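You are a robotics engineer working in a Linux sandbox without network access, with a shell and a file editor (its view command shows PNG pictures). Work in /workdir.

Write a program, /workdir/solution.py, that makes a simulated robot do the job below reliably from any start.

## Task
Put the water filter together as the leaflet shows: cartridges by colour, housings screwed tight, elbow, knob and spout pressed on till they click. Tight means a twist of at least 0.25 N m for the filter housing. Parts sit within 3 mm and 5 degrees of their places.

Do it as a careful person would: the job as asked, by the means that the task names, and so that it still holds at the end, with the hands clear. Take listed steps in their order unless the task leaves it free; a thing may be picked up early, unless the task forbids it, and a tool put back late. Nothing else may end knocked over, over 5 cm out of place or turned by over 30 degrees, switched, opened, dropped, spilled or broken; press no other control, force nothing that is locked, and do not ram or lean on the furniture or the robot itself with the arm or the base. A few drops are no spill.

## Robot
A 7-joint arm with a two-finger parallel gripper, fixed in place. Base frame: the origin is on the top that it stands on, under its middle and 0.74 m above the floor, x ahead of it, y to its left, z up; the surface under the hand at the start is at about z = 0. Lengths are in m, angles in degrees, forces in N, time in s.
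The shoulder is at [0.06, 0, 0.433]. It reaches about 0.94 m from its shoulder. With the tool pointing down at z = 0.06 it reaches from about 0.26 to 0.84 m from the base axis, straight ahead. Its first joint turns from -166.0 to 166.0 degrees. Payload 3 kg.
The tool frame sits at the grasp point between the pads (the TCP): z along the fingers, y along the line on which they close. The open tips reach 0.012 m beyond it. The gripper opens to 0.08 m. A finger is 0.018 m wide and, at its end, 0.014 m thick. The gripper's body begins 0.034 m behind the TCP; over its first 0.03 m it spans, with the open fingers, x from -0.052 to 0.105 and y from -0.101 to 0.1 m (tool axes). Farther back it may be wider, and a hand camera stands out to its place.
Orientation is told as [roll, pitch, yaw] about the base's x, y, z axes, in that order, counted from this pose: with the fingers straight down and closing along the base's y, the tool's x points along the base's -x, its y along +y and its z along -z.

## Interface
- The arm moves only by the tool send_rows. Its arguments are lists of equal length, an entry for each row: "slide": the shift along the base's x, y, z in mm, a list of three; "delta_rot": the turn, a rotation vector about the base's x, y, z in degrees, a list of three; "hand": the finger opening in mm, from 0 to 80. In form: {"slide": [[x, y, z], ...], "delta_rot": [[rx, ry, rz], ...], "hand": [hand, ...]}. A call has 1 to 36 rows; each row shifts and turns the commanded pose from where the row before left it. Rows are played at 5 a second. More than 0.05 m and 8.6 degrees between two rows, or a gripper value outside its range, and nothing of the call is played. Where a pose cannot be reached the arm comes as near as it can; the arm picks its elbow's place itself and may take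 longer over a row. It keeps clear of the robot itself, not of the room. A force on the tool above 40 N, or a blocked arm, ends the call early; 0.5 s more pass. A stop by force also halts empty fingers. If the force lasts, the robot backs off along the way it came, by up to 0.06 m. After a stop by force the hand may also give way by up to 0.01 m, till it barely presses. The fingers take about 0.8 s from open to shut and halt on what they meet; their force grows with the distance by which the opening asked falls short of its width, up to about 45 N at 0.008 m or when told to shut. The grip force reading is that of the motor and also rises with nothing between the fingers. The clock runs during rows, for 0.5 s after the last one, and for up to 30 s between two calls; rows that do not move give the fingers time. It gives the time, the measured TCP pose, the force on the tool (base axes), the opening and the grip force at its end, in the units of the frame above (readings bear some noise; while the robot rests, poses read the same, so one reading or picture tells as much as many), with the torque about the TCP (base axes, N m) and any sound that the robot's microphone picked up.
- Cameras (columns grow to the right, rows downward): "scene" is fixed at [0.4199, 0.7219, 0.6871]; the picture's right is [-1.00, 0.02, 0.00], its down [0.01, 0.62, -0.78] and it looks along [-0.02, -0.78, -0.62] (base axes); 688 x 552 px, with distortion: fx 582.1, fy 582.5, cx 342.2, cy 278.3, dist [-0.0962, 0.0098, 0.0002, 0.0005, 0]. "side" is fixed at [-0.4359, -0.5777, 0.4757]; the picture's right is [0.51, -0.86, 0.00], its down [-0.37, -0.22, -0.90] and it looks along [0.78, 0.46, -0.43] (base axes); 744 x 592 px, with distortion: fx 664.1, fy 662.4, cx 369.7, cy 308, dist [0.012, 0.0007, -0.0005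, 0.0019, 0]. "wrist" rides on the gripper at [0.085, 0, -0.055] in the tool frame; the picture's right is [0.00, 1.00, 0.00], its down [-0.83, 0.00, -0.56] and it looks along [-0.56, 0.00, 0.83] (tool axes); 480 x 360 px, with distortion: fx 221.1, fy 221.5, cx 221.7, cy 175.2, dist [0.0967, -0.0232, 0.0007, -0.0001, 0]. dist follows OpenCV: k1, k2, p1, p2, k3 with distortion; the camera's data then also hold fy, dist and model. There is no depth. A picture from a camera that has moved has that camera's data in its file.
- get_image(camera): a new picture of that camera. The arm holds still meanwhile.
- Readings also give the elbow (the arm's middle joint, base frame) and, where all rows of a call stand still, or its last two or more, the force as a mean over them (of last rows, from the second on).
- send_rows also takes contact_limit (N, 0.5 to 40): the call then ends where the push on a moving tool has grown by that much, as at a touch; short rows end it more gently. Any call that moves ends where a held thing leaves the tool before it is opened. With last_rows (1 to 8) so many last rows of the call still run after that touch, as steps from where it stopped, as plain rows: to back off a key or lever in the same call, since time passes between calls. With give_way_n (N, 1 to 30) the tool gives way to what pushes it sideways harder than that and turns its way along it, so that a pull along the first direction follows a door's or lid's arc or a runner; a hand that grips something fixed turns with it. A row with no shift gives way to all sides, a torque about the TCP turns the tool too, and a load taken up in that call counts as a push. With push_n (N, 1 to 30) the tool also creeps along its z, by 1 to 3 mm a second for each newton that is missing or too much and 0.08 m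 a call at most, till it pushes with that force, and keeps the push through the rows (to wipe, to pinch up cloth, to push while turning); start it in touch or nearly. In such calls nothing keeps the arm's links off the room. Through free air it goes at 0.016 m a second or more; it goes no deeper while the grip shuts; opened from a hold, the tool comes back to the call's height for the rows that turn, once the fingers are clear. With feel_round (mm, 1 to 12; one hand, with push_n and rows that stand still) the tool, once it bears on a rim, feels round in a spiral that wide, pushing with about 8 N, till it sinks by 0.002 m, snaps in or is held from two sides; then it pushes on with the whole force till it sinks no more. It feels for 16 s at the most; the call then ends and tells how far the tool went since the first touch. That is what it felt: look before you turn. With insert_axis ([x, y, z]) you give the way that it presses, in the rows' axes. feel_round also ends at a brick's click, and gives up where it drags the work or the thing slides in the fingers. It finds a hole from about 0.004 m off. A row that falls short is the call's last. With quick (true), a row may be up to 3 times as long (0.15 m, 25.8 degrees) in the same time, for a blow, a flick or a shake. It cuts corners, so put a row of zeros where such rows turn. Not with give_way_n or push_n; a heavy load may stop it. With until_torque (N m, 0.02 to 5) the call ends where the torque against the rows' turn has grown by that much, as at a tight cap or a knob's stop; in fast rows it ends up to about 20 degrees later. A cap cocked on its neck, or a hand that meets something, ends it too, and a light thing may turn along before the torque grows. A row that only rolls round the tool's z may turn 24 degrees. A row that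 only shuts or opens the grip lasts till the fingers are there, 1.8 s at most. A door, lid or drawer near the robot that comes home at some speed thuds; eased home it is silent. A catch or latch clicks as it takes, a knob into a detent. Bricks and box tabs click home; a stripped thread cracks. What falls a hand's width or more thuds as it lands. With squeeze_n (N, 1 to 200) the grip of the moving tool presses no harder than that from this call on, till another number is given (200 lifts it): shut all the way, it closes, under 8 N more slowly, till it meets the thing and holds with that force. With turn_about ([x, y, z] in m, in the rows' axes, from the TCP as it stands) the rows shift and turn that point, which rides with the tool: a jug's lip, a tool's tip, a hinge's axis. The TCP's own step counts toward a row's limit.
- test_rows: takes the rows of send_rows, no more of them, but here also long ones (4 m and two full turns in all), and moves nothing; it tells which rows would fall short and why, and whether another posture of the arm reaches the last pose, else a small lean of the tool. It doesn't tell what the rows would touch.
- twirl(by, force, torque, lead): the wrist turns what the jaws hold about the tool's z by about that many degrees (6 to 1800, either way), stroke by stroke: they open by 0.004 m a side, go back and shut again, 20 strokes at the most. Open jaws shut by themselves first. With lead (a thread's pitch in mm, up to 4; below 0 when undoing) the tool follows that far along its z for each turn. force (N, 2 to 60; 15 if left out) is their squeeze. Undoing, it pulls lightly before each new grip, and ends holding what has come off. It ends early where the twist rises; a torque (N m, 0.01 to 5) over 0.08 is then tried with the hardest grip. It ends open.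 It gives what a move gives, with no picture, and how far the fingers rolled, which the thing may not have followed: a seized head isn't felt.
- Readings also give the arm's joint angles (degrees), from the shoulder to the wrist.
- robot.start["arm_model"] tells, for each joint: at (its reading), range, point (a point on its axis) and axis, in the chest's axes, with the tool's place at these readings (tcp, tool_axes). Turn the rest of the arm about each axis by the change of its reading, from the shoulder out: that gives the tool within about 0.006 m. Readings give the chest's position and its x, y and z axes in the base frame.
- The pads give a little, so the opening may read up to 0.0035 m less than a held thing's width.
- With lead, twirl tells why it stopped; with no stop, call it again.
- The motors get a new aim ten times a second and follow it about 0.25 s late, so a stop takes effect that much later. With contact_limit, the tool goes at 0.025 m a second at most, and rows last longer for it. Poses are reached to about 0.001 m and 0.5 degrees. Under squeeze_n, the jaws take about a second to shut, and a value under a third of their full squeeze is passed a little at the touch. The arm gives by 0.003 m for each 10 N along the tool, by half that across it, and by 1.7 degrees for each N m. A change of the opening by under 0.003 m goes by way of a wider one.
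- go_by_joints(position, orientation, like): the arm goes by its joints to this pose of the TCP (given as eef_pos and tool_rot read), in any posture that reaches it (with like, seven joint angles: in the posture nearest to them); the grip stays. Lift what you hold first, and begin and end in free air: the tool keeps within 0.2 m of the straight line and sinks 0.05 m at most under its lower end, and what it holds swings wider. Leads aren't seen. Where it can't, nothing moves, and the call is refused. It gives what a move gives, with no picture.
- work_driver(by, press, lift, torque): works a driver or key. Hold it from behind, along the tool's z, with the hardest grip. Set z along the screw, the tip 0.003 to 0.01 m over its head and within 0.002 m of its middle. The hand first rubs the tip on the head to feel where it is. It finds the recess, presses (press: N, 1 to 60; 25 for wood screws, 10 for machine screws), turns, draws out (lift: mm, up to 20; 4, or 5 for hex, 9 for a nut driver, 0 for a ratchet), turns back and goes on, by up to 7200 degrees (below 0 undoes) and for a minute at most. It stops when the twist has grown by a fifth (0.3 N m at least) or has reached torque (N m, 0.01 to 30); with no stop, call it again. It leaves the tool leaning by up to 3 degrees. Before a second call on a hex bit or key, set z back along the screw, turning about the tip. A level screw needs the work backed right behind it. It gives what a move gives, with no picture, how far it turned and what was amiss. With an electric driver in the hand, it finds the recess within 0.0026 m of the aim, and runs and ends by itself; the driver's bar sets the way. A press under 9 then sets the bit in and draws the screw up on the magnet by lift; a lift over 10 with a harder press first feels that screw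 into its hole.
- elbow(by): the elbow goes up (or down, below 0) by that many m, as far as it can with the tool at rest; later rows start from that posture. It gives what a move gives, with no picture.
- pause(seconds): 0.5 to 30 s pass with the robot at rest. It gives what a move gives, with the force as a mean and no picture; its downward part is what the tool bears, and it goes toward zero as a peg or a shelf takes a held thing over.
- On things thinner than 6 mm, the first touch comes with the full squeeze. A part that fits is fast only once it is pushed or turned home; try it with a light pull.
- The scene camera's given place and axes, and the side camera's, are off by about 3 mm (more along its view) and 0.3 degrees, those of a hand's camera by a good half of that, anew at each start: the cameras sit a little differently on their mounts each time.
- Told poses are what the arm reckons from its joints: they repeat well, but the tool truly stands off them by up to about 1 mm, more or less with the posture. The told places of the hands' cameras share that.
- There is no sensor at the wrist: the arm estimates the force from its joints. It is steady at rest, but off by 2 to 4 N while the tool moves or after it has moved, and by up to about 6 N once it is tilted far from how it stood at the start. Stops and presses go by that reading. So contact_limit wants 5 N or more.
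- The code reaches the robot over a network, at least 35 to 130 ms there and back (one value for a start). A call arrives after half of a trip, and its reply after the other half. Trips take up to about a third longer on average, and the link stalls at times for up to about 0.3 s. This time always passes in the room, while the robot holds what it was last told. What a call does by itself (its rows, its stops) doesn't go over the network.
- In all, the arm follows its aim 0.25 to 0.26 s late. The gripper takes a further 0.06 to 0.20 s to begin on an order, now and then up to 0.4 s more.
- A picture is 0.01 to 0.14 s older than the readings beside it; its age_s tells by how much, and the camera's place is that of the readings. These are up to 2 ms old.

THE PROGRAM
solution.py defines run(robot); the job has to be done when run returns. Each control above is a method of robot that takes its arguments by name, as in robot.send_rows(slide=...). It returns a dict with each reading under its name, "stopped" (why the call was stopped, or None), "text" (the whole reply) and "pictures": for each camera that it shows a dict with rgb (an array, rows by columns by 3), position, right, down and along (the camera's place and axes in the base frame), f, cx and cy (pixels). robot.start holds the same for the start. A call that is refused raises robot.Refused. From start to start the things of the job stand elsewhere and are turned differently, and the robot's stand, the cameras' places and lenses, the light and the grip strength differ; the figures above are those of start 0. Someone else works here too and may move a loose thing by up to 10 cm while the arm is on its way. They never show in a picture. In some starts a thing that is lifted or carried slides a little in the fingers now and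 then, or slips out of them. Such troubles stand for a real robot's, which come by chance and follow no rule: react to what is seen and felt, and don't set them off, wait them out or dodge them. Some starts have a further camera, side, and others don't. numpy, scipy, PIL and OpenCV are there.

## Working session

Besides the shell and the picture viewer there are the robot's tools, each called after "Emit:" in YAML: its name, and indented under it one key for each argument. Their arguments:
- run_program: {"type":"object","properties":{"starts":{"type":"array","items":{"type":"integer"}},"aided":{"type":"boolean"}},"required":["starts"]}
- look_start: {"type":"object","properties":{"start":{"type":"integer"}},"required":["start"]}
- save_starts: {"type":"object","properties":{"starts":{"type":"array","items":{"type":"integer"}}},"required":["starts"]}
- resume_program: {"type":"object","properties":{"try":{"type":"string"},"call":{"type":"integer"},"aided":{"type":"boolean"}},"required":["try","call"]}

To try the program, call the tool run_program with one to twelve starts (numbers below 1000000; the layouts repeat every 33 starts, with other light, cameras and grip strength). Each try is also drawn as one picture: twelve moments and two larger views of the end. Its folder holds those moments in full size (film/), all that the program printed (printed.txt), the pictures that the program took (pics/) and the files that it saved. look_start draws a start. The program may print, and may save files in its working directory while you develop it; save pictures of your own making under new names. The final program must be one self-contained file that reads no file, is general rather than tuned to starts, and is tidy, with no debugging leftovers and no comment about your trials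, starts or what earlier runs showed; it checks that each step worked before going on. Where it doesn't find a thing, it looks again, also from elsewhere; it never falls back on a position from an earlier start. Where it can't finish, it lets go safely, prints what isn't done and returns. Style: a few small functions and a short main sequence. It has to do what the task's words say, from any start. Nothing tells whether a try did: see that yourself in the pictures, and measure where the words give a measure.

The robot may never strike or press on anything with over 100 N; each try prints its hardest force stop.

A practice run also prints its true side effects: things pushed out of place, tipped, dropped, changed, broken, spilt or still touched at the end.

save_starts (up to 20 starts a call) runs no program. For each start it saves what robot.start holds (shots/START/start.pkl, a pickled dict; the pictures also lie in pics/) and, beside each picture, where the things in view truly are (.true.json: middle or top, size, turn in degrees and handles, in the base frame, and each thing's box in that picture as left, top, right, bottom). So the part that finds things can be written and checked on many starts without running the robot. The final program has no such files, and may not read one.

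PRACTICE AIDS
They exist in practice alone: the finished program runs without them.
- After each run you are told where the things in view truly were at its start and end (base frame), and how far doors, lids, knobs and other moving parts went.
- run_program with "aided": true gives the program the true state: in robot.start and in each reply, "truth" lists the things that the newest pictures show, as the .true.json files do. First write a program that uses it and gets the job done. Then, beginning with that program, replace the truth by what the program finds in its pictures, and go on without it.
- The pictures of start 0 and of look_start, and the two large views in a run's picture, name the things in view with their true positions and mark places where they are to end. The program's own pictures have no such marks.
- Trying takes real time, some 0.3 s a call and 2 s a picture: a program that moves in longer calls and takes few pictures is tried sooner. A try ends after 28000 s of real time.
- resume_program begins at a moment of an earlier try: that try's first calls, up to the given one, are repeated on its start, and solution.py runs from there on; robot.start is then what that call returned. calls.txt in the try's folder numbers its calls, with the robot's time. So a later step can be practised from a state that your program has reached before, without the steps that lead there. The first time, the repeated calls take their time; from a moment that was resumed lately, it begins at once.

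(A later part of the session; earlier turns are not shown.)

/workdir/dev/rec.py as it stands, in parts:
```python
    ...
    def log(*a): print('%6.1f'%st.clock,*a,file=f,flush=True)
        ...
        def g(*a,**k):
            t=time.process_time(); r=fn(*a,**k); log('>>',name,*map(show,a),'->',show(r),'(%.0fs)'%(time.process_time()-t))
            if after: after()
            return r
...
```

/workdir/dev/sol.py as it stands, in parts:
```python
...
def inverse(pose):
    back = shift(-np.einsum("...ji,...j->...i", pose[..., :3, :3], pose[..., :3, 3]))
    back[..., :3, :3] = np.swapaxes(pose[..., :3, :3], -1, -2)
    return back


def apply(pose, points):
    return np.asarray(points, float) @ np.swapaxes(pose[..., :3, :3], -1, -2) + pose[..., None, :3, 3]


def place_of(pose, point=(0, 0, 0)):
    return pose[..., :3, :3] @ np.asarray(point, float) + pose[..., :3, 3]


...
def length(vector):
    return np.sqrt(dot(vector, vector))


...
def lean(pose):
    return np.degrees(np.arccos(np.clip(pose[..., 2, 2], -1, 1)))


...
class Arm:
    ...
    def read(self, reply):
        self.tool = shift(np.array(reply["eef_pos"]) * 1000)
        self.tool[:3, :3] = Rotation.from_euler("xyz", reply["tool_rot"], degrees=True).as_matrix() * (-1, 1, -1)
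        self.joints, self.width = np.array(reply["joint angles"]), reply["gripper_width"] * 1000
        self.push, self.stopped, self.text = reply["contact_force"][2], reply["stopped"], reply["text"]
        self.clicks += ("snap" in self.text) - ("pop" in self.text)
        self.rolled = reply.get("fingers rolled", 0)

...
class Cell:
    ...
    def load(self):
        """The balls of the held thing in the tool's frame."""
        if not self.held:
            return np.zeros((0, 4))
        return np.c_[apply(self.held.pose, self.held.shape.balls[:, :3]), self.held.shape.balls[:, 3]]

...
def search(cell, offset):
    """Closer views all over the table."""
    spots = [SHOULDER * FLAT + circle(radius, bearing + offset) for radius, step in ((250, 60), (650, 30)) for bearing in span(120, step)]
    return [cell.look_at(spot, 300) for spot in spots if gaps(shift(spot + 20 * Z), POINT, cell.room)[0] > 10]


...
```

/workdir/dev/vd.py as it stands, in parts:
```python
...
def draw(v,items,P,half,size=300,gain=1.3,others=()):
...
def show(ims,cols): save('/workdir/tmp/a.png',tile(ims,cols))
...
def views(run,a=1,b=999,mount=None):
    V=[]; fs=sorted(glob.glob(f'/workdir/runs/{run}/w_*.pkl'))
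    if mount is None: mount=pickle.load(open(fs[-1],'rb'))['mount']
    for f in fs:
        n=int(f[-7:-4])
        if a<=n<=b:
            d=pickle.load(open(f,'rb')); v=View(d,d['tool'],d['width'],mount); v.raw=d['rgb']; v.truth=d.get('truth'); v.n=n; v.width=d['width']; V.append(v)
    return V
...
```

```bash
cd /workdir && for s in 120 111; do n=$(grep -n "spout does not click" runs/025_start$s/log.txt | head -1 | cut -d: -f1); sed -n "$((n-52)),$((n))p" runs/025_start$s/log.txt | cut -c1-150; echo; done
```

```text
1920.2 #1211 go_b dq 1 | p 393.4 244.3 328.5 r -6 -9 165 F -2 0 -2 w 80.1
1921.8 #1212 go_b dq 2 | p 339.5 244.8 549.1 r -10 -11 174 F 1 0 1 w 80.1
1923.5 #1213 go_b dq 1 | p 494.3 33.6 380.9 r -2 -12 164 F 2 1 2 w 80.1
1925.1 #1214 go_b dq 0 | p 431.7 -213.5 200.4 r -0 -18 160 F 0 -3 -0 w 80.1
1925.1 #1215 view 273
1926.6 #1216 go_b dq 0 | p 428.8 -209.8 271.4 r -0 -18 160 F -0 -2 -2 w 80.1
1929.2 #1217 go_b dq 0 | p 328.2 -259.3 263.4 r -0 -4 60 F 2 0 0 w 80.1
1929.2 #1218 view 274
1929.2 >> scrutinise  <spout 369.0 -230.1 13.7 lean 2.3 yaw -266.8 L0.51> -> <spout 370.5 -230.2 15.0 lean 2.1 yaw 84.9 L0.45>  (1s)
1929.2 >> plan_grip  <spout 370.5 -230.2 15.0 lean 2.1 yaw 84.9 L0.51>  -> 0.7 0.0 145.0 lean 5.0 yaw 0.0 9.30 -33.8 -6.1 -3.3 158.7 5.6 28.4 -127.0 (
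1931.1 #1219 send 0.0 0.0 0.0 n1 | p 328.4 -259.2 263.4 r 0 -4 60 F 1 1 0 w 20.6
1932.6 #1220 go_b dq 2 | p 367.1 -228.7 244.7 r -1 -3 85 F 1 1 0 w 20.6
1932.6 #1222 view 275
1934.0 #1223 send 1.8 3.5 -59.7 n3 | p 369.2 -225.3 184.7 r -1 -3 86 F 2 0 -0 w 20.6
1934.0 #1224 view 276
1936.0 #1225 send 0.1 1.3 -24.7 n7 | p 368.8 -223.9 160.6 r -1 -3 86 F -0 -0 1 w 20.6
1937.2 #1226 send 0.0 0.0 0.0 n1 | p 369.0 -223.9 160.7 r -1 -3 87 F 1 -0 0 w 9.5
1938.3 #1227 send 0.0 0.0 30.0 n3 | p 369.2 -223.8 190.1 r -1 -3 87 F 1 -2 -2 w 9.5
1940.1 #1228 send -1.6 -3.4 70.5 n6 | p 366.7 -227.1 261.7 r -1 -3 87 F 0 -2 -2 w 9.5
1940.1 >> pick  <spout 371.1 -229.9 15.2 lean 2.2 yaw 86.2 L0.51> 0.7 0.0 145.0 lean 5.0 yaw 0.0 9.30 -33.8 -6.1 -3.3 158.7 5.6 28.4 -127.0  ->  (0s)
1941.6 #1229 go_b dq 1 | p 361.7 -215.9 312.3 r -2 -4 87 F 1 -1 -2 w 9.5
1943.4 #1230 go_b dq 1 | p 425.9 7.3 297.2 r -0 -3 155 F 0 1 -2 w 9.5
1945.1 #1231 go_b dq 1 | p 344.2 221.4 281.1 r -0 -5 -136 F 0 1 1 w 9.5
1945.1 #1233 view 277
1945.1 >> refit_base   ->  (0s)
1945.1    base 223.9 315.2 0.0 lean 0.0 yaw -46.2
1945.1 >> refit_held   ->  (0s)
1945.1    held 11.1 0.7 145.1 lean 343.4 220.3 135.6 lean 0.8 yaw -136.6
1946.8 #1234 send -2.3 -1.3 -69.6 n4 | p 341.7 220.3 211.8 r -0 -4 -136 F 1 -1 -0 w 9.5
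1946.8 #1235 view 278
1946.8 >> refit_base   ->  (0s)
1946.8    base 223.9 315.2 0.0 lean 0.0 yaw -46.2
1946.8 >> refit_held   ->  (0s)
1946.8    held -1.9 0.4 144.5 lean 332.6 212.2 67.8 lean 5.1 yaw -135.9
1947.7 #1236 send 0.1 0.0 -6.3 n1 | p 342.4 220.1 205.6 r -0 1 -136 F 2 -0 -0 w 9.5
1948.9 #1237 send -0.9 0.0 -4.1 n3 | p 341.2 219.9 202.0 r -0 1 -136 F 1 -0 1 w 9.5
1952.0 #1238 send 0.5 0.4 -22.5 n12 | p 341.4 220.8 180.6 r -0 1 -136 F -0 1 1 w 9.5 stopped in row 12: F changed by as much as was asked; the command
1952.0 >> lower   ->  (0s)
1952.8 #1239 send 0.0 0.0 -1.2 n1 | p 341.1 220.6 180.6 r -0 1 -136 F 0 0 3 w 9.5
1953.6 #1240 send 0.0 0.0 -1.2 n1 | p 341.4 220.7 180.5 r -0 1 -136 F -1 -0 6 w 9.5
1954.4 #1241 send 0.0 0.0 -1.2 n1 | p 341.6 220.9 180.5 r -0 1 -136 F -2 -1 10 w 9.5
1955.1 #1242 send 0.0 0.0 -1.2 n1 | p 341.4 220.4 180.5 r -0 1 -136 F -2 0 12 w 9.5
1955.9 #1243 send 0.0 0.0 -1.2 n1 | p 341.5 221.0 180.5 r -0 1 -136 F -2 -1 18 w 9.5
1956.7 #1244 send 0.0 0.0 -1.2 n1 | p 341.7 220.8 180.5 r -0 1 -136 F -1 -1 20 w 9.5
1957.4 #1245 send 0.0 0.0 -1.2 n1 | p 341.9 220.7 180.5 r -0 1 -136 F -2 -1 23 w 9.5
1958.2 #1246 send 0.0 0.0 -1.2 n1 | p 342.1 221.3 180.7 r -0 1 -136 F -2 -2 25 w 9.5
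1959.0 #1247 send 0.0 0.0 -1.2 n1 | p 342.6 221.3 180.6 r -0 1 -136 F -2 -2 27 w 9.5
1959.8 #1248 send 0.0 0.0 -1.2 n1 | p 342.9 221.8 180.6 r -0 2 -136 F -1 -2 33 w 9.5
1960.5 #1249 send 0.0 0.0 8.7 n1 | p 341.9 221.2 180.3 r -0 2 -136 F 2 1 6 w 9.5
1960.5 >> press  2 ->  (0s)
1961.9 #1250 send 0.0 0.0 0.0 n1 | p 341.7 221.3 180.3 r -0 2 -136 F 1 -0 -1 w 17.5
1963.5 #1251 send -1.8 -2.0 85.0 n5 | p 338.8 218.2 262.2 r -0 1 -136 F 0 0 -2 w 17.5
1963.5 TROUBLE the spout does not click

2047.5 >> refit_held   ->  (0s)
2047.5    held 43.1 0.7 144.2 lean 287.6 342.7 58.9 lean 1.3 yaw -93.8
2048.6 #1165 send 2.4 1.5 -0.9 n1 | p 291.4 341.3 208.8 r -0 -17 -93 F -2 -1 -1 w 9.2
2049.8 #1166 send -0.1 -0.4 -4.4 n3 | p 291.4 341.1 205.0 r -0 -17 -93 F -1 -0 0 w 9.2
2051.9 #1167 send -0.1 -0.2 -19.5 n10 | p 292.0 342.0 198.3 r -1 -17 -93 F -1 0 2 w 9.2 stopped in row 7: F changed by as much as was asked; the comma
2052.7 #1168 send 0.0 0.0 12.0 n1 | p 291.2 340.6 210.0 r -1 -17 -93 F -1 1 -2 w 9.2
2052.7 #1169 view 321
2052.7 >> refit_base   ->  (0s)
2052.7    base 138.1 329.3 0.0 lean 0.0 yaw -3.3
2052.7 >> refit_held   ->  (0s)
2052.7    held 37.7 0.1 145.7 lean 289.5 334.4 59.6 lean 2.3 yaw -93.4
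2053.8 #1170 send -0.9 2.2 -4.6 n1 | p 290.6 342.9 206.0 r 0 -15 -93 F -1 -1 -1 w 9.2
2055.1 #1171 send -1.5 0.1 -4.6 n3 | p 289.2 343.6 200.4 r 0 -15 -93 F -1 -0 -1 w 9.2
2057.1 #1172 send -0.1 -0.6 -14.9 n8 | p 290.0 343.6 198.0 r 0 -15 -93 F 0 -1 0 w 9.2 stopped in row 6: F changed by as much as was asked; the command
2057.9 #1173 send 0.0 0.0 12.0 n1 | p 288.8 343.1 210.0 r 0 -15 -93 F 1 -0 -2 w 9.2
2057.9 #1174 view 322
2057.9 >> refit_base   ->  (0s)
2057.9    base 138.1 329.3 0.0 lean 0.0 yaw -3.3
2057.9 >> refit_held   ->  (0s)
2057.9    held 41.0 0.1 146.1 lean 289.3 345.7 58.2 lean 1.1 yaw -93.5
2059.0 #1175 send -0.5 -0.4 -3.7 n1 | p 288.5 343.0 206.2 r -0 -16 -92 F 1 -1 -2 w 9.2
2060.1 #1176 send -0.4 -0.2 -3.9 n2 | p 288.3 342.5 202.5 r -0 -16 -92 F 0 -2 -1 w 9.2
2061.9 #1177 send -0.2 0.0 -15.7 n8 | p 288.6 343.3 198.1 r -0 -16 -92 F -0 -1 1 w 9.2 stopped in row 6: F changed by as much as was asked; the comman
2062.7 #1178 send 0.0 0.0 12.0 n1 | p 287.9 341.9 210.0 r -0 -16 -92 F 1 -1 -2 w 9.2
2062.7 #1179 view 323
2062.7 >> refit_base   ->  (0s)
2062.7    base 138.1 329.3 0.0 lean 0.0 yaw -3.3
2062.7 >> refit_held   ->  (0s)
2062.7    held 34.0 0.2 148.0 lean 287.3 334.0 58.4 lean 2.9 yaw -93.0
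2063.8 #1180 send -0.7 -0.9 -4.9 n1 | p 287.3 341.6 205.3 r -0 -13 -93 F -0 -1 -1 w 9.2
2065.1 #1181 send -0.0 -0.9 -4.2 n3 | p 287.6 340.5 201.3 r -0 -13 -93 F 0 -0 -1 w 9.2
2067.3 #1182 send -0.3 0.5 -14.5 n8 | p 287.6 341.3 186.0 r -0 -13 -93 F -0 0 1 w 9.2
2067.3 >> lower   ->  (1s)
2068.1 #1183 send 0.0 0.0 -1.2 n1 | p 287.7 341.5 186.0 r -0 -13 -93 F -0 0 1 w 9.2
2068.9 #1184 send 0.0 0.0 -1.2 n1 | p 287.5 341.6 184.3 r -0 -13 -93 F -0 -0 1 w 9.2
2069.7 #1185 send 0.0 0.0 -1.2 n1 | p 287.6 341.9 182.9 r -0 -13 -93 F -0 -1 0 w 9.2
2070.6 #1186 send 0.0 0.0 -1.2 n1 | p 287.8 341.8 181.8 r -0 -13 -93 F -0 -0 1 w 9.2
2071.4 #1187 send 0.0 0.0 -1.2 n1 | p 287.7 342.2 180.5 r -0 -13 -93 F -1 -0 1 w 9.2
2072.2 #1188 send 0.0 0.0 -1.2 n1 | p 287.8 341.7 180.3 r -0 -13 -93 F 0 -0 4 w 9.2
2073.0 #1189 send 0.0 0.0 -1.2 n1 | p 287.7 342.3 180.3 r -0 -13 -93 F 0 -1 7 w 9.2
2073.8 #1190 send 0.0 0.0 -1.2 n1 | p 287.5 341.9 180.3 r -0 -13 -93 F 0 -1 8 w 9.2
2074.6 #1191 send 0.0 0.0 -1.2 n1 | p 287.9 342.6 180.3 r -0 -13 -93 F -1 -2 12 w 9.2
2075.4 #1192 send 0.0 0.0 -1.2 n1 | p 287.9 342.4 180.3 r -0 -13 -93 F -1 -1 14 w 9.2
2076.3 #1193 send 0.0 0.0 -1.2 n1 | p 288.0 342.6 180.3 r -0 -13 -93 F -1 -2 20 w 9.2
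2077.1 #1194 send 0.0 0.0 -1.2 n1 | p 288.2 342.8 180.2 r -0 -13 -93 F -2 -2 22 w 9.2
2077.9 #1195 send 0.0 0.0 -1.2 n1 | p 288.5 343.3 180.1 r -0 -13 -93 F -2 -3 25 w 9.2
2078.8 #1196 send 0.0 0.0 -1.2 n1 | p 288.4 343.2 180.1 r -0 -13 -93 F -1 -2 27 w 9.2
2079.6 #1197 send 0.0 0.0 7.2 n1 | p 287.8 342.3 180.2 r -0 -13 -93 F -1 1 8 w 9.2
2079.6 >> press  2 ->  (0s)
2081.2 #1198 send 0.0 0.0 0.0 n1 | p 287.9 342.3 180.2 r -0 -13 -93 F -1 1 0 w 17.2
2082.8 #1199 send 1.3 19.1 82.8 n5 | p 288.7 360.6 259.6 r -0 -13 -93 F -1 -0 0 w 17.2
2083.7 #1200 send 0.5 0.8 3.4 n1 | p 289.6 360.6 263.4 r -0 -13 -93 F -2 0 -1 w 17.2
2083.7 TROUBLE the spout does not click
```

```bash
cd /workdir/dev && cat > q14.py <<'E'
from vd import *
import re
for run in sorted(glob.glob('/workdir/runs/02[35]*')):
    L=open(run+'/log.txt').read().split('\n'); run=run.split('/')[-1]; on=False
    for i,l in enumerate(L):
        if '>> pick  <spout' in l:
            on=True; g=l.split('>')[3].split(); print(run,'pick',' '.join(l.split()[4:12]),'grip',g[:7])
        if on and ('set_in' in l or 'TROUBLE' in l or 'snap' in l): print('     ',l[:90]); on=on and 'snap' in l
        if on and ' view ' in l: n=int(l.split()[-1])
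        if on and '   held ' in l:
            d=pickle.load(open(f'/workdir/runs/{run}/w_{n:03d}.pkl','rb')); t=[t for t in d['truth'] if 'spout' in t['name']]
            print('    ',n,' '.join(l.split()[2:5]),'lean',l.split()[-3],'| true in tool',t and (apply(inverse(d['tool']),[np.array(t[0]['centre'])*1000])[0].round(1),t[0].get('tilt')))
E
python3 q14.py | cut -c1-170
```

```text
023_start101 pick 169.2 -424.2 14.5 lean 2.0 yaw 45.0 L0.51> grip ['-0.3', '0.0', '144.7', 'lean', '25.0', 'yaw', '0.0']
     247 58.8 0.0 130.8 lean 0.4 | true in tool (array([-8.1,  0.7, 66. ]), 1)
     248 57.3 -0.1 131.5 lean 1.1 | true in tool (array([-8.6, -0.2, 66.3]), 1)
      1608.2 #929 send -0.0 -0.3 -21.5 n11 | p 269.5 -178.9 179.3 r 0 -23 144 F 2 1 -5 w 9.3 hea
      1612.3 >> set_in  150.0 20.0 36.0 lean 0.0 yaw -90.0 -> <spout 269.8 -179.7 35.8 lean 0.3 
023_start110 pick 370.1 -179.3 16.0 lean 1.6 yaw 87.8 L0.40> grip ['-0.0', '0.0', '144.8', 'lean', '20.0', 'yaw', '0.0']
      1621.9 TROUBLE the base is not where it was
023_start110 pick 369.5 -179.1 15.2 lean 1.9 yaw 88.6 L0.50> grip ['-1.1', '0.0', '144.1', 'lean', '45.0', 'yaw', '0.0']
      1719.7 TROUBLE the base is not where it was
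023_start110 pick 372.2 -175.2 14.1 lean 2.7 yaw -266.8 L0.50> grip ['1.0', '0.0', '145.0', 'lean', '0.0', 'yaw', '0.0']
     309 2.2 -0.8 145.9 lean 0.3 | true in tool (array([-32.1,  -0.8,  55.3]), 1)
     310 3.6 -1.1 145.9 lean 0.5 | true in tool (array([-31.6,  -1.4,  55.8]), 0)
      1952.6 #1284 send 0.0 0.0 -1.2 n1 | p 352.0 135.7 178.5 r 0 -1 -169 F -1 -0 5 w 9.5 heard:
      1956.5 >> set_in  150.0 20.0 36.0 lean 0.0 yaw -90.0 -> <spout 352.5 137.0 32.5 lean 0.3 y
023_start113 pick 409.0 -31.8 14.2 lean 2.1 yaw -263.6 L0.60> grip ['1.5', '0.0', '145.0', 'lean', '10.0', 'yaw', '0.0']
     345 -23.0 0.5 143.1 lean 0.8 | true in tool (array([-43.4,   0.6,  48.8]), 1)
     346 -23.3 0.3 143.1 lean 0.1 | true in tool (array([-43.5,   0.2,  48.5]), 1)
      1977.5 #1254 send 0.0 0.0 -1.2 n1 | p 76.2 296.3 178.8 r -0 10 83 F 0 -3 7 w 9.6 heard: sn
      1981.0 >> set_in  150.0 20.0 36.0 lean 0.0 yaw -90.0 -> <spout 76.5 295.1 33.7 lean 0.1 ya
023_start115 pick 438.8 -145.6 15.0 lean 1.5 yaw -262.2 L0.48> grip ['-0.3', '0.0', '144.7', 'lean', '25.0', 'yaw', '0.0']
     224 62.1 0.4 132.9 lean 0.5 | true in tool (array([-7.8, -0. , 65.4]), 1)
     225 62.5 0.3 132.8 lean 0.4 | true in tool (array([-6.4, -0.3, 65.8]), 1)
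      1561.7 #966 send 0.0 0.0 -1.2 n1 | p 421.1 267.6 179.4 r 0 -25 -103 F -1 1 2 w 9.5 heard: 
      1565.8 >> set_in  150.0 20.0 36.0 lean 0.0 yaw -90.0 -> <spout 420.4 266.8 31.6 lean 0.1 y
023_start115 pick 418.8 267.0 35.3 lean 2.4 yaw -107.8 L0.39> grip ['1.8', '0.0', '144.9', 'lean', '15.0', 'yaw', '0.0']
     237 -36.7 2.5 141.3 lean 0.7 | true in tool (array([-45.1,   3.1,  46.5]), 1)
     238 -36.6 2.0 141.3 lean 0.4 | true in tool (array([-45.6,   2.7,  45.7]), 0)
      1632.5 #1017 send 0.0 0.0 -1.2 n1 | p 420.4 264.2 180.0 r -1 15 -103 F 2 -1 3 w 9.8 heard:
      1635.9 >> set_in  150.0 20.0 36.0 lean 0.0 yaw -90.0 -> <spout 420.5 265.6 32.9 lean 0.2 y
023_start126 pick 98.1 -423.2 13.9 lean 1.7 yaw 45.0 L0.48> grip ['-0.0', '0.0', '144.8', 'lean', '20.0', 'yaw', '0.0']
     291 49.8 1.1 134.9 lean 0.2 | true in tool (array([-13.4,   0.1,  63.1]), 1)
     292 49.7 1.1 136.1 lean 0.4 | true in tool (array([-13.8,  -0.4,  63. ]), 1)
      1941.6 #1155 send 0.0 0.0 -1.2 n1 | p 241.5 -246.7 177.4 r -0 -20 134 F -2 0 2 w 9.6 heard
      1945.9 >> set_in  150.0 20.0 36.0 lean 0.0 yaw -90.0 -> <spout 241.1 -247.6 32.5 lean 0.2 
025_start102 pick 369.7 -131.0 15.6 lean 2.3 yaw -269.6 L0.41> grip ['0.5', '0.0', '145.0', 'lean', '10.0', 'yaw', '0.0']
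     190 21.7 1.6 143.7 lean 1.4 | true in tool (array([-24.1,   0.1,  62.6]), 0)
     191 20.9 1.9 145.0 lean 0.7 | true in tool (array([-23.6,  -0.2,  62.8]), 2)
     192 23.3 1.6 145.7 lean 0.9 | true in tool (array([-24.3,  -0.2,  62.7]), 2)
      1364.0 #813 send 0.0 0.0 -1.2 n1 | p 317.5 236.4 180.7 r -0 -9 -142 F 4 5 2 w 9.5 heard: s
      1369.2 >> set_in  150.0 20.0 36.0 lean 0.0 yaw -90.0 -> <spout 318.5 236.8 32.8 lean 0.3 y
025_start104 pick 370.3 -29.4 15.8 lean 2.0 yaw -269.8 L0.49> grip ['-0.0', '0.0', '144.8', 'lean', '20.0', 'yaw', '0.0']
     204 49.2 -0.3 136.8 lean 0.2 | true in tool (array([-13.5,  -0.5,  65.7]), 1)
     205 48.7 0.1 136.6 lean 0.1 | true in tool (array([-13.2,  -0.2,  65.5]), 1)
      1449.8 #861 send 0.0 0.0 -1.2 n1 | p 282.6 228.4 179.8 r 0 -20 -173 F 1 -3 4 w 9.3 heard: 
      1454.9 >> set_in  150.0 20.0 36.0 lean 0.0 yaw -90.0 -> <spout 280.8 227.8 34.8 lean 0.4 y
025_start108 pick 377.4 -208.4 15.0 lean 2.2 yaw -266.9 L0.48> grip ['0.2', '0.0', '144.9', 'lean', '15.0', 'yaw', '0.0']
     202 39.9 1.7 142.9 lean 0.6 | true in tool (array([-18.2,   0.1,  64. ]), 1)
     203 37.3 1.5 145.8 lean 1.0 | true in tool (array([-18.7,  -0. ,  65. ]), 1)
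     204 38.6 1.7 145.4 lean 0.2 | true in tool (array([-18.6,  -0.4,  64.3]), 1)
     205 37.9 1.7 145.5 lean 0.2 | true in tool (array([-18.6,  -0. ,  64.4]), 1)
     206 36.7 1.6 144.7 lean 0.8 | true in tool (array([-19.8,   0.3,  63.4]), 0)
     207 40.2 1.4 143.7 lean 1.3 | true in tool (array([-19.7,   0.4,  63.4]), 1)
     208 34.6 1.6 146.3 lean 2.1 | true in tool (array([-20.2,   0.2,  63.3]), 1)
      1586.8 #926 send 0.0 0.0 -1.2 n1 | p 376.3 101.6 179.9 r -0 -13 -175 F 4 3 2 w 9.5 heard: 
      1591.5 >> set_in  150.0 20.0 36.0 lean 0.0 yaw -90.0 -> <spout 376.8 100.7 29.5 lean 0.4 y
025_start109 pick 337.7 -285.3 14.3 lean 1.2 yaw 88.5 L0.49> grip ['0.7', '0.0', '145.0', 'lean', '5.0', 'yaw', '0.0']
     261 13.9 -0.1 144.2 lean 0.7 | true in tool (array([-29.5,  -0.7,  58.8]), 1)
     262 13.0 0.4 144.3 lean 0.3 | true in tool (array([-29.6,  -0.7,  58.9]), 1)
      1780.6 #1009 send 0.0 0.0 -1.2 n1 | p 423.1 20.9 178.9 r 0 -5 -174 F -1 1 2 w 9.5 heard: s
      1785.5 >> set_in  150.0 20.0 36.0 lean 0.0 yaw -90.0 -> <spout 423.1 20.6 34.0 lean 0.1 ya
025_start111 pick 506.0 112.2 15.0 lean 2.1 yaw -226.3 L0.55> grip ['-0.0', '0.0', '144.8', 'lean', '20.0', 'yaw', '0.0']
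     317 47.3 1.5 138.5 lean 1.4 | true in tool (array([-13.4,   0. ,  65.5]), 0)
     318 43.1 1.1 138.7 lean 1.4 | true in tool (array([-12.6,  -0.4,  65.6]), 2)
     319 39.8 1.4 141.6 lean 1.9 | true in tool (array([-13.7,  -0.5,  65.6]), 3)
     320 43.1 0.7 144.2 lean 1.3 | true in tool (array([-14.8,  -1. ,  65.7]), 4)
     321 37.7 0.1 145.7 lean 2.3 | true in tool (array([-14.4,  -0.9,  65. ]), 3)
     322 41.0 0.1 146.1 lean 1.1 | true in tool (array([-15. ,  -1.3,  66. ]), 4)
     323 34.0 0.2 148.0 lean 2.9 | true in tool (array([-14.9,  -1.4,  64.6]), 3)
      2083.7 TROUBLE the spout does not click
025_start119 pick 358.4 -263.0 15.0 lean 1.5 yaw -265.3 L0.54> grip ['1.0', '0.0', '145.0', 'lean', '0.0', 'yaw', '0.0']
     252 1.7 0.4 146.5 lean 1.0 | true in tool (array([-34.8,  -0.2,  57.8]), 1)
     253 2.5 0.2 147.5 lean 0.2 | true in tool (array([-34.8,  -0.4,  57.1]), 0)
      1683.2 #1031 send 0.0 0.0 -1.2 n1 | p 215.0 347.9 179.8 r -0 -1 39 F -2 -3 5 w 9.4 heard: 
      1687.8 >> set_in  150.0 20.0 36.0 lean 0.0 yaw -90.0 -> <spout 215.4 347.1 32.2 lean 0.4 y
025_start120 pick 371.1 -229.9 15.2 lean 2.2 yaw 86.2 L0.51> grip ['0.7', '0.0', '145.0', 'lean', '5.0', 'yaw', '0.0']
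     277 11.1 0.7 145.1 lean 0.8 | true in tool (array([-29.4,   1.1,  59.8]), 1)
     278 -1.9 0.4 144.5 lean 5.1 | true in tool (array([-29.,   2.,  60.]), 1)
      1963.5 TROUBLE the spout does not click
025_start122 pick 122.2 -388.6 15.0 lean 1.9 yaw 42.5 L0.50> grip ['0.5', '0.0', '145.0', 'lean', '10.0', 'yaw', '0.0']
     204 26.3 0.6 143.1 lean 0.6 | true in tool (array([-23.8,   0.1,  61.7]), 1)
     205 22.6 0.9 143.8 lean 1.7 | true in tool (array([-24.8,   0.1,  62.5]), 0)
      1509.0 #892 send 0.5 0.3 -21.6 n11 | p 354.2 -142.0 180.0 r -0 -9 137 F 3 -1 -2 w 9.4 hear
      1514.5 >> set_in  150.0 20.0 36.0 lean 0.0 yaw -90.0 -> <spout 353.6 -142.3 34.4 lean 0.2 
025_start128 pick 367.7 -1.9 15.4 lean 1.8 yaw 86.0 L0.50> grip ['0.5', '0.0', '145.0', 'lean', '10.0', 'yaw', '0.0']
     174 28.3 0.4 144.0 lean 0.5 | true in tool (array([-23.2,  -0.5,  62.6]), 1)
     175 26.4 1.4 145.6 lean 0.6 | true in tool (array([-23.2,   0.2,  63.3]), 1)
      1247.2 #725 send 0.0 0.0 -1.2 n1 | p 302.0 240.9 180.0 r -0 -10 176 F 2 -6 4 w 9.5 heard: 
      1251.8 >> set_in  150.0 20.0 36.0 lean 0.0 yaw -90.0 -> <spout 302.6 239.6 31.9 lean 0.1 y
025_start129 pick 135.2 -459.4 15.8 lean 1.7 yaw 45.4 L0.50> grip ['0.5', '0.0', '145.0', 'lean', '10.0', 'yaw', '0.0']
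     291 22.7 0.5 142.9 lean 0.8 | true in tool (array([-24. ,   0.5,  62.4]), 1)
     292 24.0 1.1 140.4 lean 0.8 | true in tool (array([-24.4,  -0.1,  62.8]), 2)
      1918.8 #1091 send 0.0 0.0 -1.2 n1 | p 344.4 -265.2 180.4 r -0 -10 163 F -2 -1 9 w 9.6 hear
      1922.7 >> set_in  150.0 20.0 36.0 lean 0.0 yaw -90.0 -> <spout 344.2 -265.9 37.9 lean 0.1 
025_start131 pick 367.8 -220.6 15.2 lean 1.8 yaw -269.7 L0.47> grip ['0.2', '0.0', '144.9', 'lean', '15.0', 'yaw', '0.0']
     207 39.3 1.4 140.2 lean 0.4 | true in tool (array([-17.9,  -0.4,  64.2]), 1)
     208 37.1 1.7 142.9 lean 1.1 | true in tool (array([-18.2,   0.2,  64.7]), 1)
      1562.6 #921 send 0.0 0.0 -1.2 n1 | p 374.5 59.4 180.0 r 0 -14 179 F 2 0 1 w 9.5 heard: sna
      1568.1 >> set_in  150.0 20.0 36.0 lean 0.0 yaw -90.0 -> <spout 375.7 57.7 32.3 lean 0.2 ya
025_start132 pick 182.2 -424.1 16.0 lean 2.0 yaw 42.6 L0.48> grip ['-0.0', '0.0', '144.8', 'lean', '20.0', 'yaw', '0.0']
     183 50.1 0.9 136.6 lean 0.4 | true in tool (array([-13.3,   0.6,  66.6]), 0)
     184 52.6 1.4 135.9 lean 1.4 | true in tool (array([-13.4,   0.1,  66. ]), 0)
      1381.2 #792 send 0.0 0.0 -1.2 n1 | p 467.0 -97.6 180.9 r 0 -21 -163 F 4 -4 1 w 9.1 heard: 
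      1386.0 >> set_in  150.0 20.0 36.0 lean 0.0 yaw -90.0 -> <spout 467.1 -99.4 35.1 lean 0.3 y
```

```bash
cd /workdir/dev && cat > q15.py <<'E'
from vd import *
ims=[]
for run,ns in (('025_start120',(277,278)),('025_start111',(320,323))):
    for n in ns:
        v=views(run,n,n)[0]; P=place_of(v.tool)-Z*95
        ims.append(draw(v,[],P,85,440,1.2))
show(ims,4)
E
python3 q15.py
```

```text
(no output)
```

View /workdir/tmp/a.png

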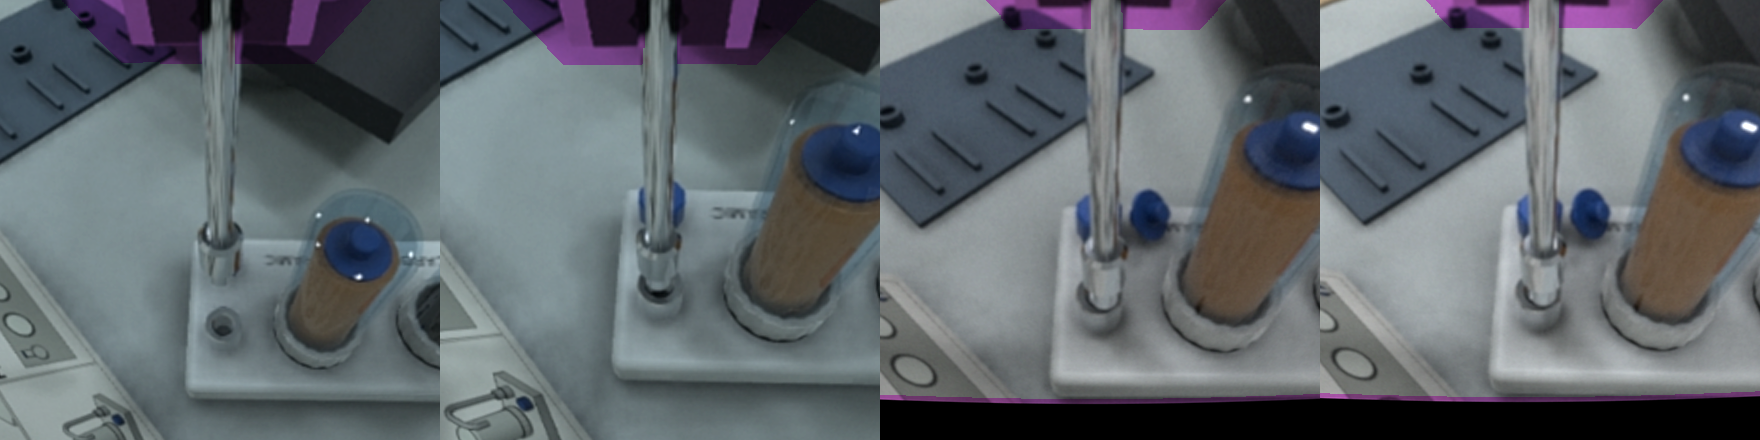

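```bash
cd /workdir/dev && cat > q16.py <<'E'
from vd import *
import re
N=0
for run in sorted(glob.glob('/workdir/runs/02[35]*')):
    L=open(run+'/log.txt').read().split('\n'); run=run.split('/')[-1]; cur=None
    for i,l in enumerate(L):
        if ' view ' in l and '#' in l: n=int(l.split()[-1]); 
        m=re.search(r'\| p (\S+) (\S+) (\S+) r (\S+) (\S+) (\S+) .* w (\S+)',l)
        if '>> pick  <' in l and 'base' not in l:
            name=l.split('<')[1].split()[0]; d=pickle.load(open(f'/workdir/runs/{run}/w_{n:03d}.pkl','rb'))
            key={'white':'white','black':'black','orange':'orange','housing':'filter housing','seal':'seal'}.get(name,name)
            T=[t for t in d['truth'] if key in t['name']]
            # tool at the grip: the pose two rows before
            G=[re.search(r'\| p (\S+) (\S+) (\S+) r',x) for x in L[max(0,i-6):i] if 'send 0.0 0.0 0.0 n1' in x]
            cur=None
            if T and G:
                tool=d['tool'].copy(); tool[:3,3]=[float(x) for x in G[-1].groups()]
                t=min(T,key=lambda t:length(np.array(t['centre'])*1000-tool[:3,3])); cur=(name,key,apply(inverse(tool),[np.array(t['centre'])*1000])[0],t.get('tilt'),180-lean(tool)); N+=1; first=True
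        if cur and '   held ' in l and first:
            first=False
            d=pickle.load(open(f'/workdir/runs/{run}/w_{n:03d}.pkl','rb')); T=[t for t in d['truth'] if cur[1] in t['name']]
            if T:
                t=min(T,key=lambda t:length(np.array(t['centre'])*1000-d['tool'][:3,3])); p=apply(inverse(d['tool']),[np.array(t['centre'])*1000])[0]
                dw=d['tool'][:3,:3]@(p-cur[2]); 
                if length((p-cur[2])[::2])>2.8 or t.get('tilt',0)>3.5: print(run[-3:],n,cur[0],'pitch %.0f'%cur[4],'in tool',cur[2].round(0),'change',(p-cur[2]).round(1),'dz %.1f'%dw[2],'tilt',cur[3],'->',t.get('tilt'),'est lean',l.split()[-3])
print(N)
E
python3 q16.py | cut -c1-170
```

```text
108 45 seal pitch 40 in tool [-7. 27. 12.] change [ 1.3 -2.3 -0.8] dz 1.4 tilt 0 -> 4 est lean 0.9
110 231 spout pitch 19 in tool [-13.  -0.  65.] change [ 4.  -0.3  2.9] dz -4.1 tilt 2 -> 6 est lean 4.6
110 257 spout pitch 43 in tool [15. -1. 66.] change [12.5  1.3 -0.9] dz -7.9 tilt 2 -> 9 est lean 3.0
113 175 elbow pitch 25 in tool [ 8. 10.  1.] change [-0.5 -1.1 -0.5] dz -0.2 tilt 90 -> 15 est lean 12.9
115 128 stopper pitch 15 in tool [-5.  1. 16.] change [-0.7 -0.7  3.5] dz -3.6 tilt 0 -> 1 est lean 0.6
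115 185 screen pitch 11 in tool [-14.   0.  12.] change [-4.1 -0.4  0. ] dz -3.6 tilt 71 -> 2 est lean 5.6
124 72 seal pitch 20 in tool [-3. 26. 10.] change [ 2.  -1.6 -0.8] dz 1.4 tilt 0 -> 4 est lean 1.6
126 152 seal pitch 25 in tool [ -3. -26.  10.] change [-1.4  0.1 -1.1] dz 0.4 tilt 0 -> 4 est lean 8.7
131 42 seal pitch 45 in tool [-9. 24.  6.] change [4.  1.  2.6] dz 1.0 tilt 0 -> 2 est lean 0.6
131 54 seal pitch 15 in tool [ 3. 26.  9.] change [-3.2 -0.2  0.2] dz 0.6 tilt 0 -> 0 est lean 1.1
104 126 stopper pitch 5 in tool [-1. -0. 16.] change [-0.4  0.   0.2] dz -0.2 tilt 180 -> 180 est lean 0.3
108 172 screen pitch 24 in tool [ 6.  1. 19.] change [-1.5 -0.2  0.1] dz 0.6 tilt 0 -> 5 est lean 0.4
108 180 elbow pitch 25 in tool [7. 9. 2.] change [ 0.7 -0.5  0.3] dz 0.4 tilt 90 -> 15 est lean 14.6
109 40 stopper pitch 20 in tool [-6.  1. 16.] change [-1.3 -0.8  3.8] dz -4.0 tilt 0 -> 1 est lean 2.6
109 195 stopper pitch 9 in tool [ 8.  0. 16.] change [-0.6  0.4 -0.3] dz 0.6 tilt 42 -> 4 est lean 0.1
111 125 seal pitch 30 in tool [ -4. -26.  10.] change [-11.1   4.7  14.8] dz -18.4 tilt 0 -> 35 est lean 0.3
119 58 seal pitch 20 in tool [ 5. 26. 11.] change [ 0.7 -0.9 -0. ] dz -0.2 tilt 0 -> 5 est lean 4.0
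119 120 stopper pitch 10 in tool [-2.  0. 15.] change [-1.2 -0.3  4.1] dz -4.2 tilt 0 -> 0 est lean 0.8
120 141 stopper pitch 4 in tool [-1. -1. 14.] change [-0.1  0.4 -0.4] dz 0.4 tilt 0 -> 5 est lean 1.7
120 149 stopper pitch 16 in tool [-4. -1. 15.] change [0.8 0.5 0.3] dz -0.1 tilt 0 -> 6 est lean 2.6
120 190 screen pitch 25 in tool [ 8. -0. 18.] change [-2.4  1.3  0.9] dz 0.2 tilt 0 -> 4 est lean 0.3
120 212 elbow pitch 55 in tool [-6.  1.  8.] change [-0.2 -0.5  0.1] dz -0.2 tilt 6 -> 5 est lean 1.3
120 225 elbow pitch 50 in tool [6. 1. 8.] change [-0.  -1.1  0.2] dz -0.1 tilt 6 -> 6 est lean 0.9
122 63 seal pitch 25 in tool [  4. -28.  10.] change [-1.6  3.1 -1. ] dz 1.6 tilt 0 -> 5 est lean 4.9
122 131 stopper pitch 5 in tool [-2. -1. 14.] change [ 1.   0.7 -0.4] dz 0.5 tilt 0 -> 4 est lean 0.6
122 139 stopper pitch 20 in tool [ 5. -1. 16.] change [0.8 2.2 3.8] dz -3.8 tilt 0 -> 4 est lean 0.5
128 48 seal pitch 20 in tool [ -3. -25.   9.] change [-4.2 -0.8  2.6] dz -3.9 tilt 0 -> 9 est lean 12.9
128 75 black pitch 5 in tool [ 1. -1. 33.] change [-0.4  0.4 11.5] dz -11.4 tilt 0 -> 0 est lean 1.4
128 149 screen pitch 40 in tool [-13.  -2.  18.] change [0.2 1.  0.1] dz 0.0 tilt 0 -> 5 est lean 0.9
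129 163 seal pitch 16 in tool [ 3. 26. 12.] change [ 0.8 -0.7 -0.9] dz 0.7 tilt 0 -> 5 est lean 3.4
131 61 seal pitch 20 in tool [ 4. 26.  9.] change [-4.3 -1.4  1.3] dz 0.3 tilt 0 -> 1 est lean 0.6
131 175 elbow pitch 0 in tool [-2.  2.  1.] change [-0.7 -2.  -0.6] dz 0.6 tilt 90 -> 90 est lean 91.1
131 181 elbow pitch 25 in tool [7. 6. 2.] change [ 0.5  3.2 -0.4] dz 0.9 tilt 90 -> 15 est lean 11.7
352
```

```bash
cd /workdir && grep -v "go_b\| view \|refit_base\|   base" runs/025_start111/log.txt | awk '$1>880 && $1<1330' | grep ">>\|TROUBLE\|<\|heard" | cut -c1-210 | head -60
```

```text
 890.3 >> scrutinise  <stopper 439.1 119.4 8.0 lean 0.0 yaw 0.2 L0.64> -> <stopper 439.4 119.6 8.0 lean 0.0 yaw -7.8 L0.63>  (2s)
 890.3 >> is_seated  <stopper 439.4 119.6 8.0 lean 0.0 yaw -7.8 L0.64> -86.0 14.0 133.5 lean 0.0 yaw 0.0 -> False (0s)
 890.3 >> plan_grip  <stopper 439.4 119.6 8.0 lean 0.0 yaw -7.8 L0.64>  -> -0.4 -1.0 29.2 lean 20.0 yaw 70.0 13.40 -31.6 29.8 31.5 161.5 -12.0 -15.9 -55.0 (2s)
 910.6 >> pick  <stopper 439.7 119.6 7.7 lean 0.1 yaw -7.9 L0.64> -0.4 -1.0 29.2 lean 20.0 yaw 70.0 13.40 -31.6 29.8 31.5 161.5 -12.0 -15.9 -55.0  ->  (1s)
 916.9 TROUBLE the arm was stopped: the held thing left the tool; the commanded pose is now the measured one
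 918.5 >> back_off  ->  (0s)
 936.8 >> scrutinise  <stopper 276.0 276.8 37.3 lean 60.5 yaw -236.3 L0.52> -> <stopper 275.5 278.4 41.4 lean 66.2 yaw -232.6 L0.34>  (1s)
 946.2 >> scrutinise  <stopper 51.6 348.1 133.5 lean 0.0 yaw -3.3 L0.45> -> <stopper 54.0 343.8 130.0 lean 0.0 yaw 6.3 L0.52>  (1s)
 946.2 >> find_parts   51.6 348.1 0.0 200  True ->  (4s)
 946.2       <spout 504.8 111.0 14.7 lean 2.0 yaw -225.3 L0.55>
 946.2       <housing -130.1 323.8 -0.0 lean 0.0 yaw -9.2 L0.58>
 946.2       <housing 39.0 542.6 0.0 lean 0.0 yaw 0.1 L0.54>
 946.2       <housing 70.6 694.5 0.0 lean 0.0 yaw 1.3 L0.56>
 946.2       <stopper 547.6 271.2 -1.1 lean 3.1 yaw -106.4 L0.64>
 946.2       <stopper 341.3 287.6 0.0 lean 0.0 yaw 3.8 L0.64>
 946.2       <knob 389.6 -97.9 0.0 lean 0.0 yaw -4.0 L0.71>
 946.2       <screen 565.2 152.6 0.0 lean 0.0 yaw 8.4 L0.53>
 946.2       <elbow 196.4 -112.5 0.0 lean 0.0 yaw -10.6 L0.65>
 946.2       <stopper 54.0 343.8 130.0 lean 0.0 yaw 6.3 L0.52>
 946.2 >> find_again  <stopper 51.6 348.1 133.5 lean 0.0 yaw -3.3 L0.00> ->  (5s)
 946.2 >> choose  stopper -86.0 14.0 133.5 lean 0.0 yaw 0.0  -> <stopper 54.0 343.8 130.0 lean 0.0 yaw 6.3 L0.52> (0s)
 952.0 >> scrutinise  <stopper 54.0 343.8 130.0 lean 0.0 yaw 6.3 L0.52> -> <stopper 55.1 345.1 130.0 lean 0.0 yaw 8.5 L0.46>  (1s)
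 952.0 >> is_seated  <stopper 55.1 345.1 130.0 lean 0.0 yaw 8.5 L0.52> -86.0 14.0 133.5 lean 0.0 yaw 0.0 -> False (0s)
 952.0 >> plan_grip  <stopper 55.1 345.1 130.0 lean 0.0 yaw 8.5 L0.52>  -> 0.6 1.6 29.9 lean 35.0 yaw 70.0 13.40 88.0 13.8 -1.0 132.0 5.5 69.0 5.0 (2s)
 964.5 TROUBLE the grip missed the stopper
 968.0 >> back_off  ->  (0s)
 992.4 >> scrutinise  <stopper 275.9 276.9 38.7 lean 61.6 yaw -226.3 L0.54> -> <stopper 277.0 278.5 44.2 lean 61.6 yaw -224.7 L0.28>  (1s)
1000.8 >> scrutinise  <stopper 55.1 345.1 130.0 lean 0.1 yaw 8.4 L0.45> -> <stopper 54.1 344.5 119.8 lean 9.0 yaw 9.4 L0.56>  (1s)
1000.8 >> find_parts   55.2 345.1 0.0 200  True ->  (4s)
1000.8       <spout 504.8 111.0 14.7 lean 2.0 yaw -225.3 L0.55>
1000.8       <housing -130.1 323.8 -0.0 lean 0.0 yaw -9.2 L0.58>
1000.8       <housing 39.0 542.6 0.0 lean 0.0 yaw 0.1 L0.54>
1000.8       <housing 70.6 694.5 0.0 lean 0.0 yaw 1.3 L0.56>
1000.8       <stopper 547.6 271.2 -1.1 lean 3.1 yaw -106.4 L0.64>
1000.8       <stopper 341.3 287.6 0.0 lean 0.0 yaw 3.8 L0.64>
1000.8       <knob 389.6 -97.9 0.0 lean 0.0 yaw -4.0 L0.71>
1000.8       <screen 565.2 152.6 0.0 lean 0.0 yaw 8.4 L0.53>
1000.8       <elbow 196.4 -112.5 0.0 lean 0.0 yaw -10.6 L0.65>
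1000.8       <stopper 54.1 344.5 119.8 lean 9.0 yaw 9.4 L0.56>
1000.8 >> find_again  <stopper 55.1 345.1 130.0 lean 0.1 yaw 8.4 L0.52> ->  (5s)
1000.8 >> choose  stopper -86.0 14.0 133.5 lean 0.0 yaw 0.0  -> <stopper 54.1 344.5 119.8 lean 9.0 yaw 9.4 L0.56> (0s)
1006.9 >> scrutinise  <stopper 54.1 344.5 119.8 lean 9.0 yaw 9.4 L0.56> -> <stopper 53.5 345.2 121.3 lean 9.0 yaw -3.7 L0.66>  (1s)
1006.9 >> is_seated  <stopper 53.5 345.2 121.3 lean 9.0 yaw -3.7 L0.56> -86.0 14.0 133.5 lean 0.0 yaw 0.0 -> False (0s)
1006.9 >> plan_grip  <stopper 53.5 345.2 121.3 lean 9.0 yaw -3.7 L0.56>  ->  (1s)
1006.9 >> free_spot  <stopper 53.5 345.2 121.3 lean 9.0 yaw -3.7 L0.56>  -> -80.0 460.0 0.0 lean 0.0 yaw 0.0 (0s)
1006.9 >> plan_grip  <stopper 53.5 345.2 121.3 lean 9.0 yaw -3.7 L0.56>  ->  (1s)
1006.9 >> plan_grip  <stopper 53.5 345.2 121.3 lean 9.0 yaw -3.7 L0.56>  ->  (1s)
1006.9 >> plan_grip  <stopper 53.5 345.2 121.3 lean 9.0 yaw -3.7 L0.56>  ->  (1s)
1006.9 >> plan_grip  <stopper 53.5 345.2 121.3 lean 9.0 yaw -3.7 L0.56>   -> 0.1 -0.3 14.1 lean 9.0 yaw -221.8 31.82 94.4 -6.8 -3.5 165.8 -1.2 20.9 -43.0 (0s)
1020.5 TROUBLE the grip missed the stopper
1024.3 >> back_off  ->  (0s)
1044.3 >> scrutinise  <stopper 275.9 278.4 40.0 lean 61.1 yaw -222.6 L0.50> -> <stopper 275.3 280.2 39.5 lean 61.1 yaw -223.2 L0.33>  (1s)
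1052.6 >> scrutinise  <stopper 53.4 345.1 121.3 lean 8.9 yaw -3.7 L0.45> -> <stopper 52.4 343.9 119.8 lean 8.9 yaw -12.3 L0.54>  (1s)
1052.6 >> find_parts   52.7 346.9 0.0 200  True ->  (4s)
1052.6       <spout 504.8 111.0 14.7 lean 2.0 yaw -225.3 L0.55>
1052.6       <housing -130.1 323.8 -0.0 lean 0.0 yaw -9.2 L0.58>
1052.6       <housing 39.0 542.6 0.0 lean 0.0 yaw 0.1 L0.54>
1052.6       <housing 70.6 694.5 0.0 lean 0.0 yaw 1.3 L0.56>
1052.6       <stopper 547.6 271.2 -1.1 lean 3.1 yaw -106.4 L0.64>
1052.6       <stopper 341.3 287.6 0.0 lean 0.0 yaw 3.8 L0.64>
```

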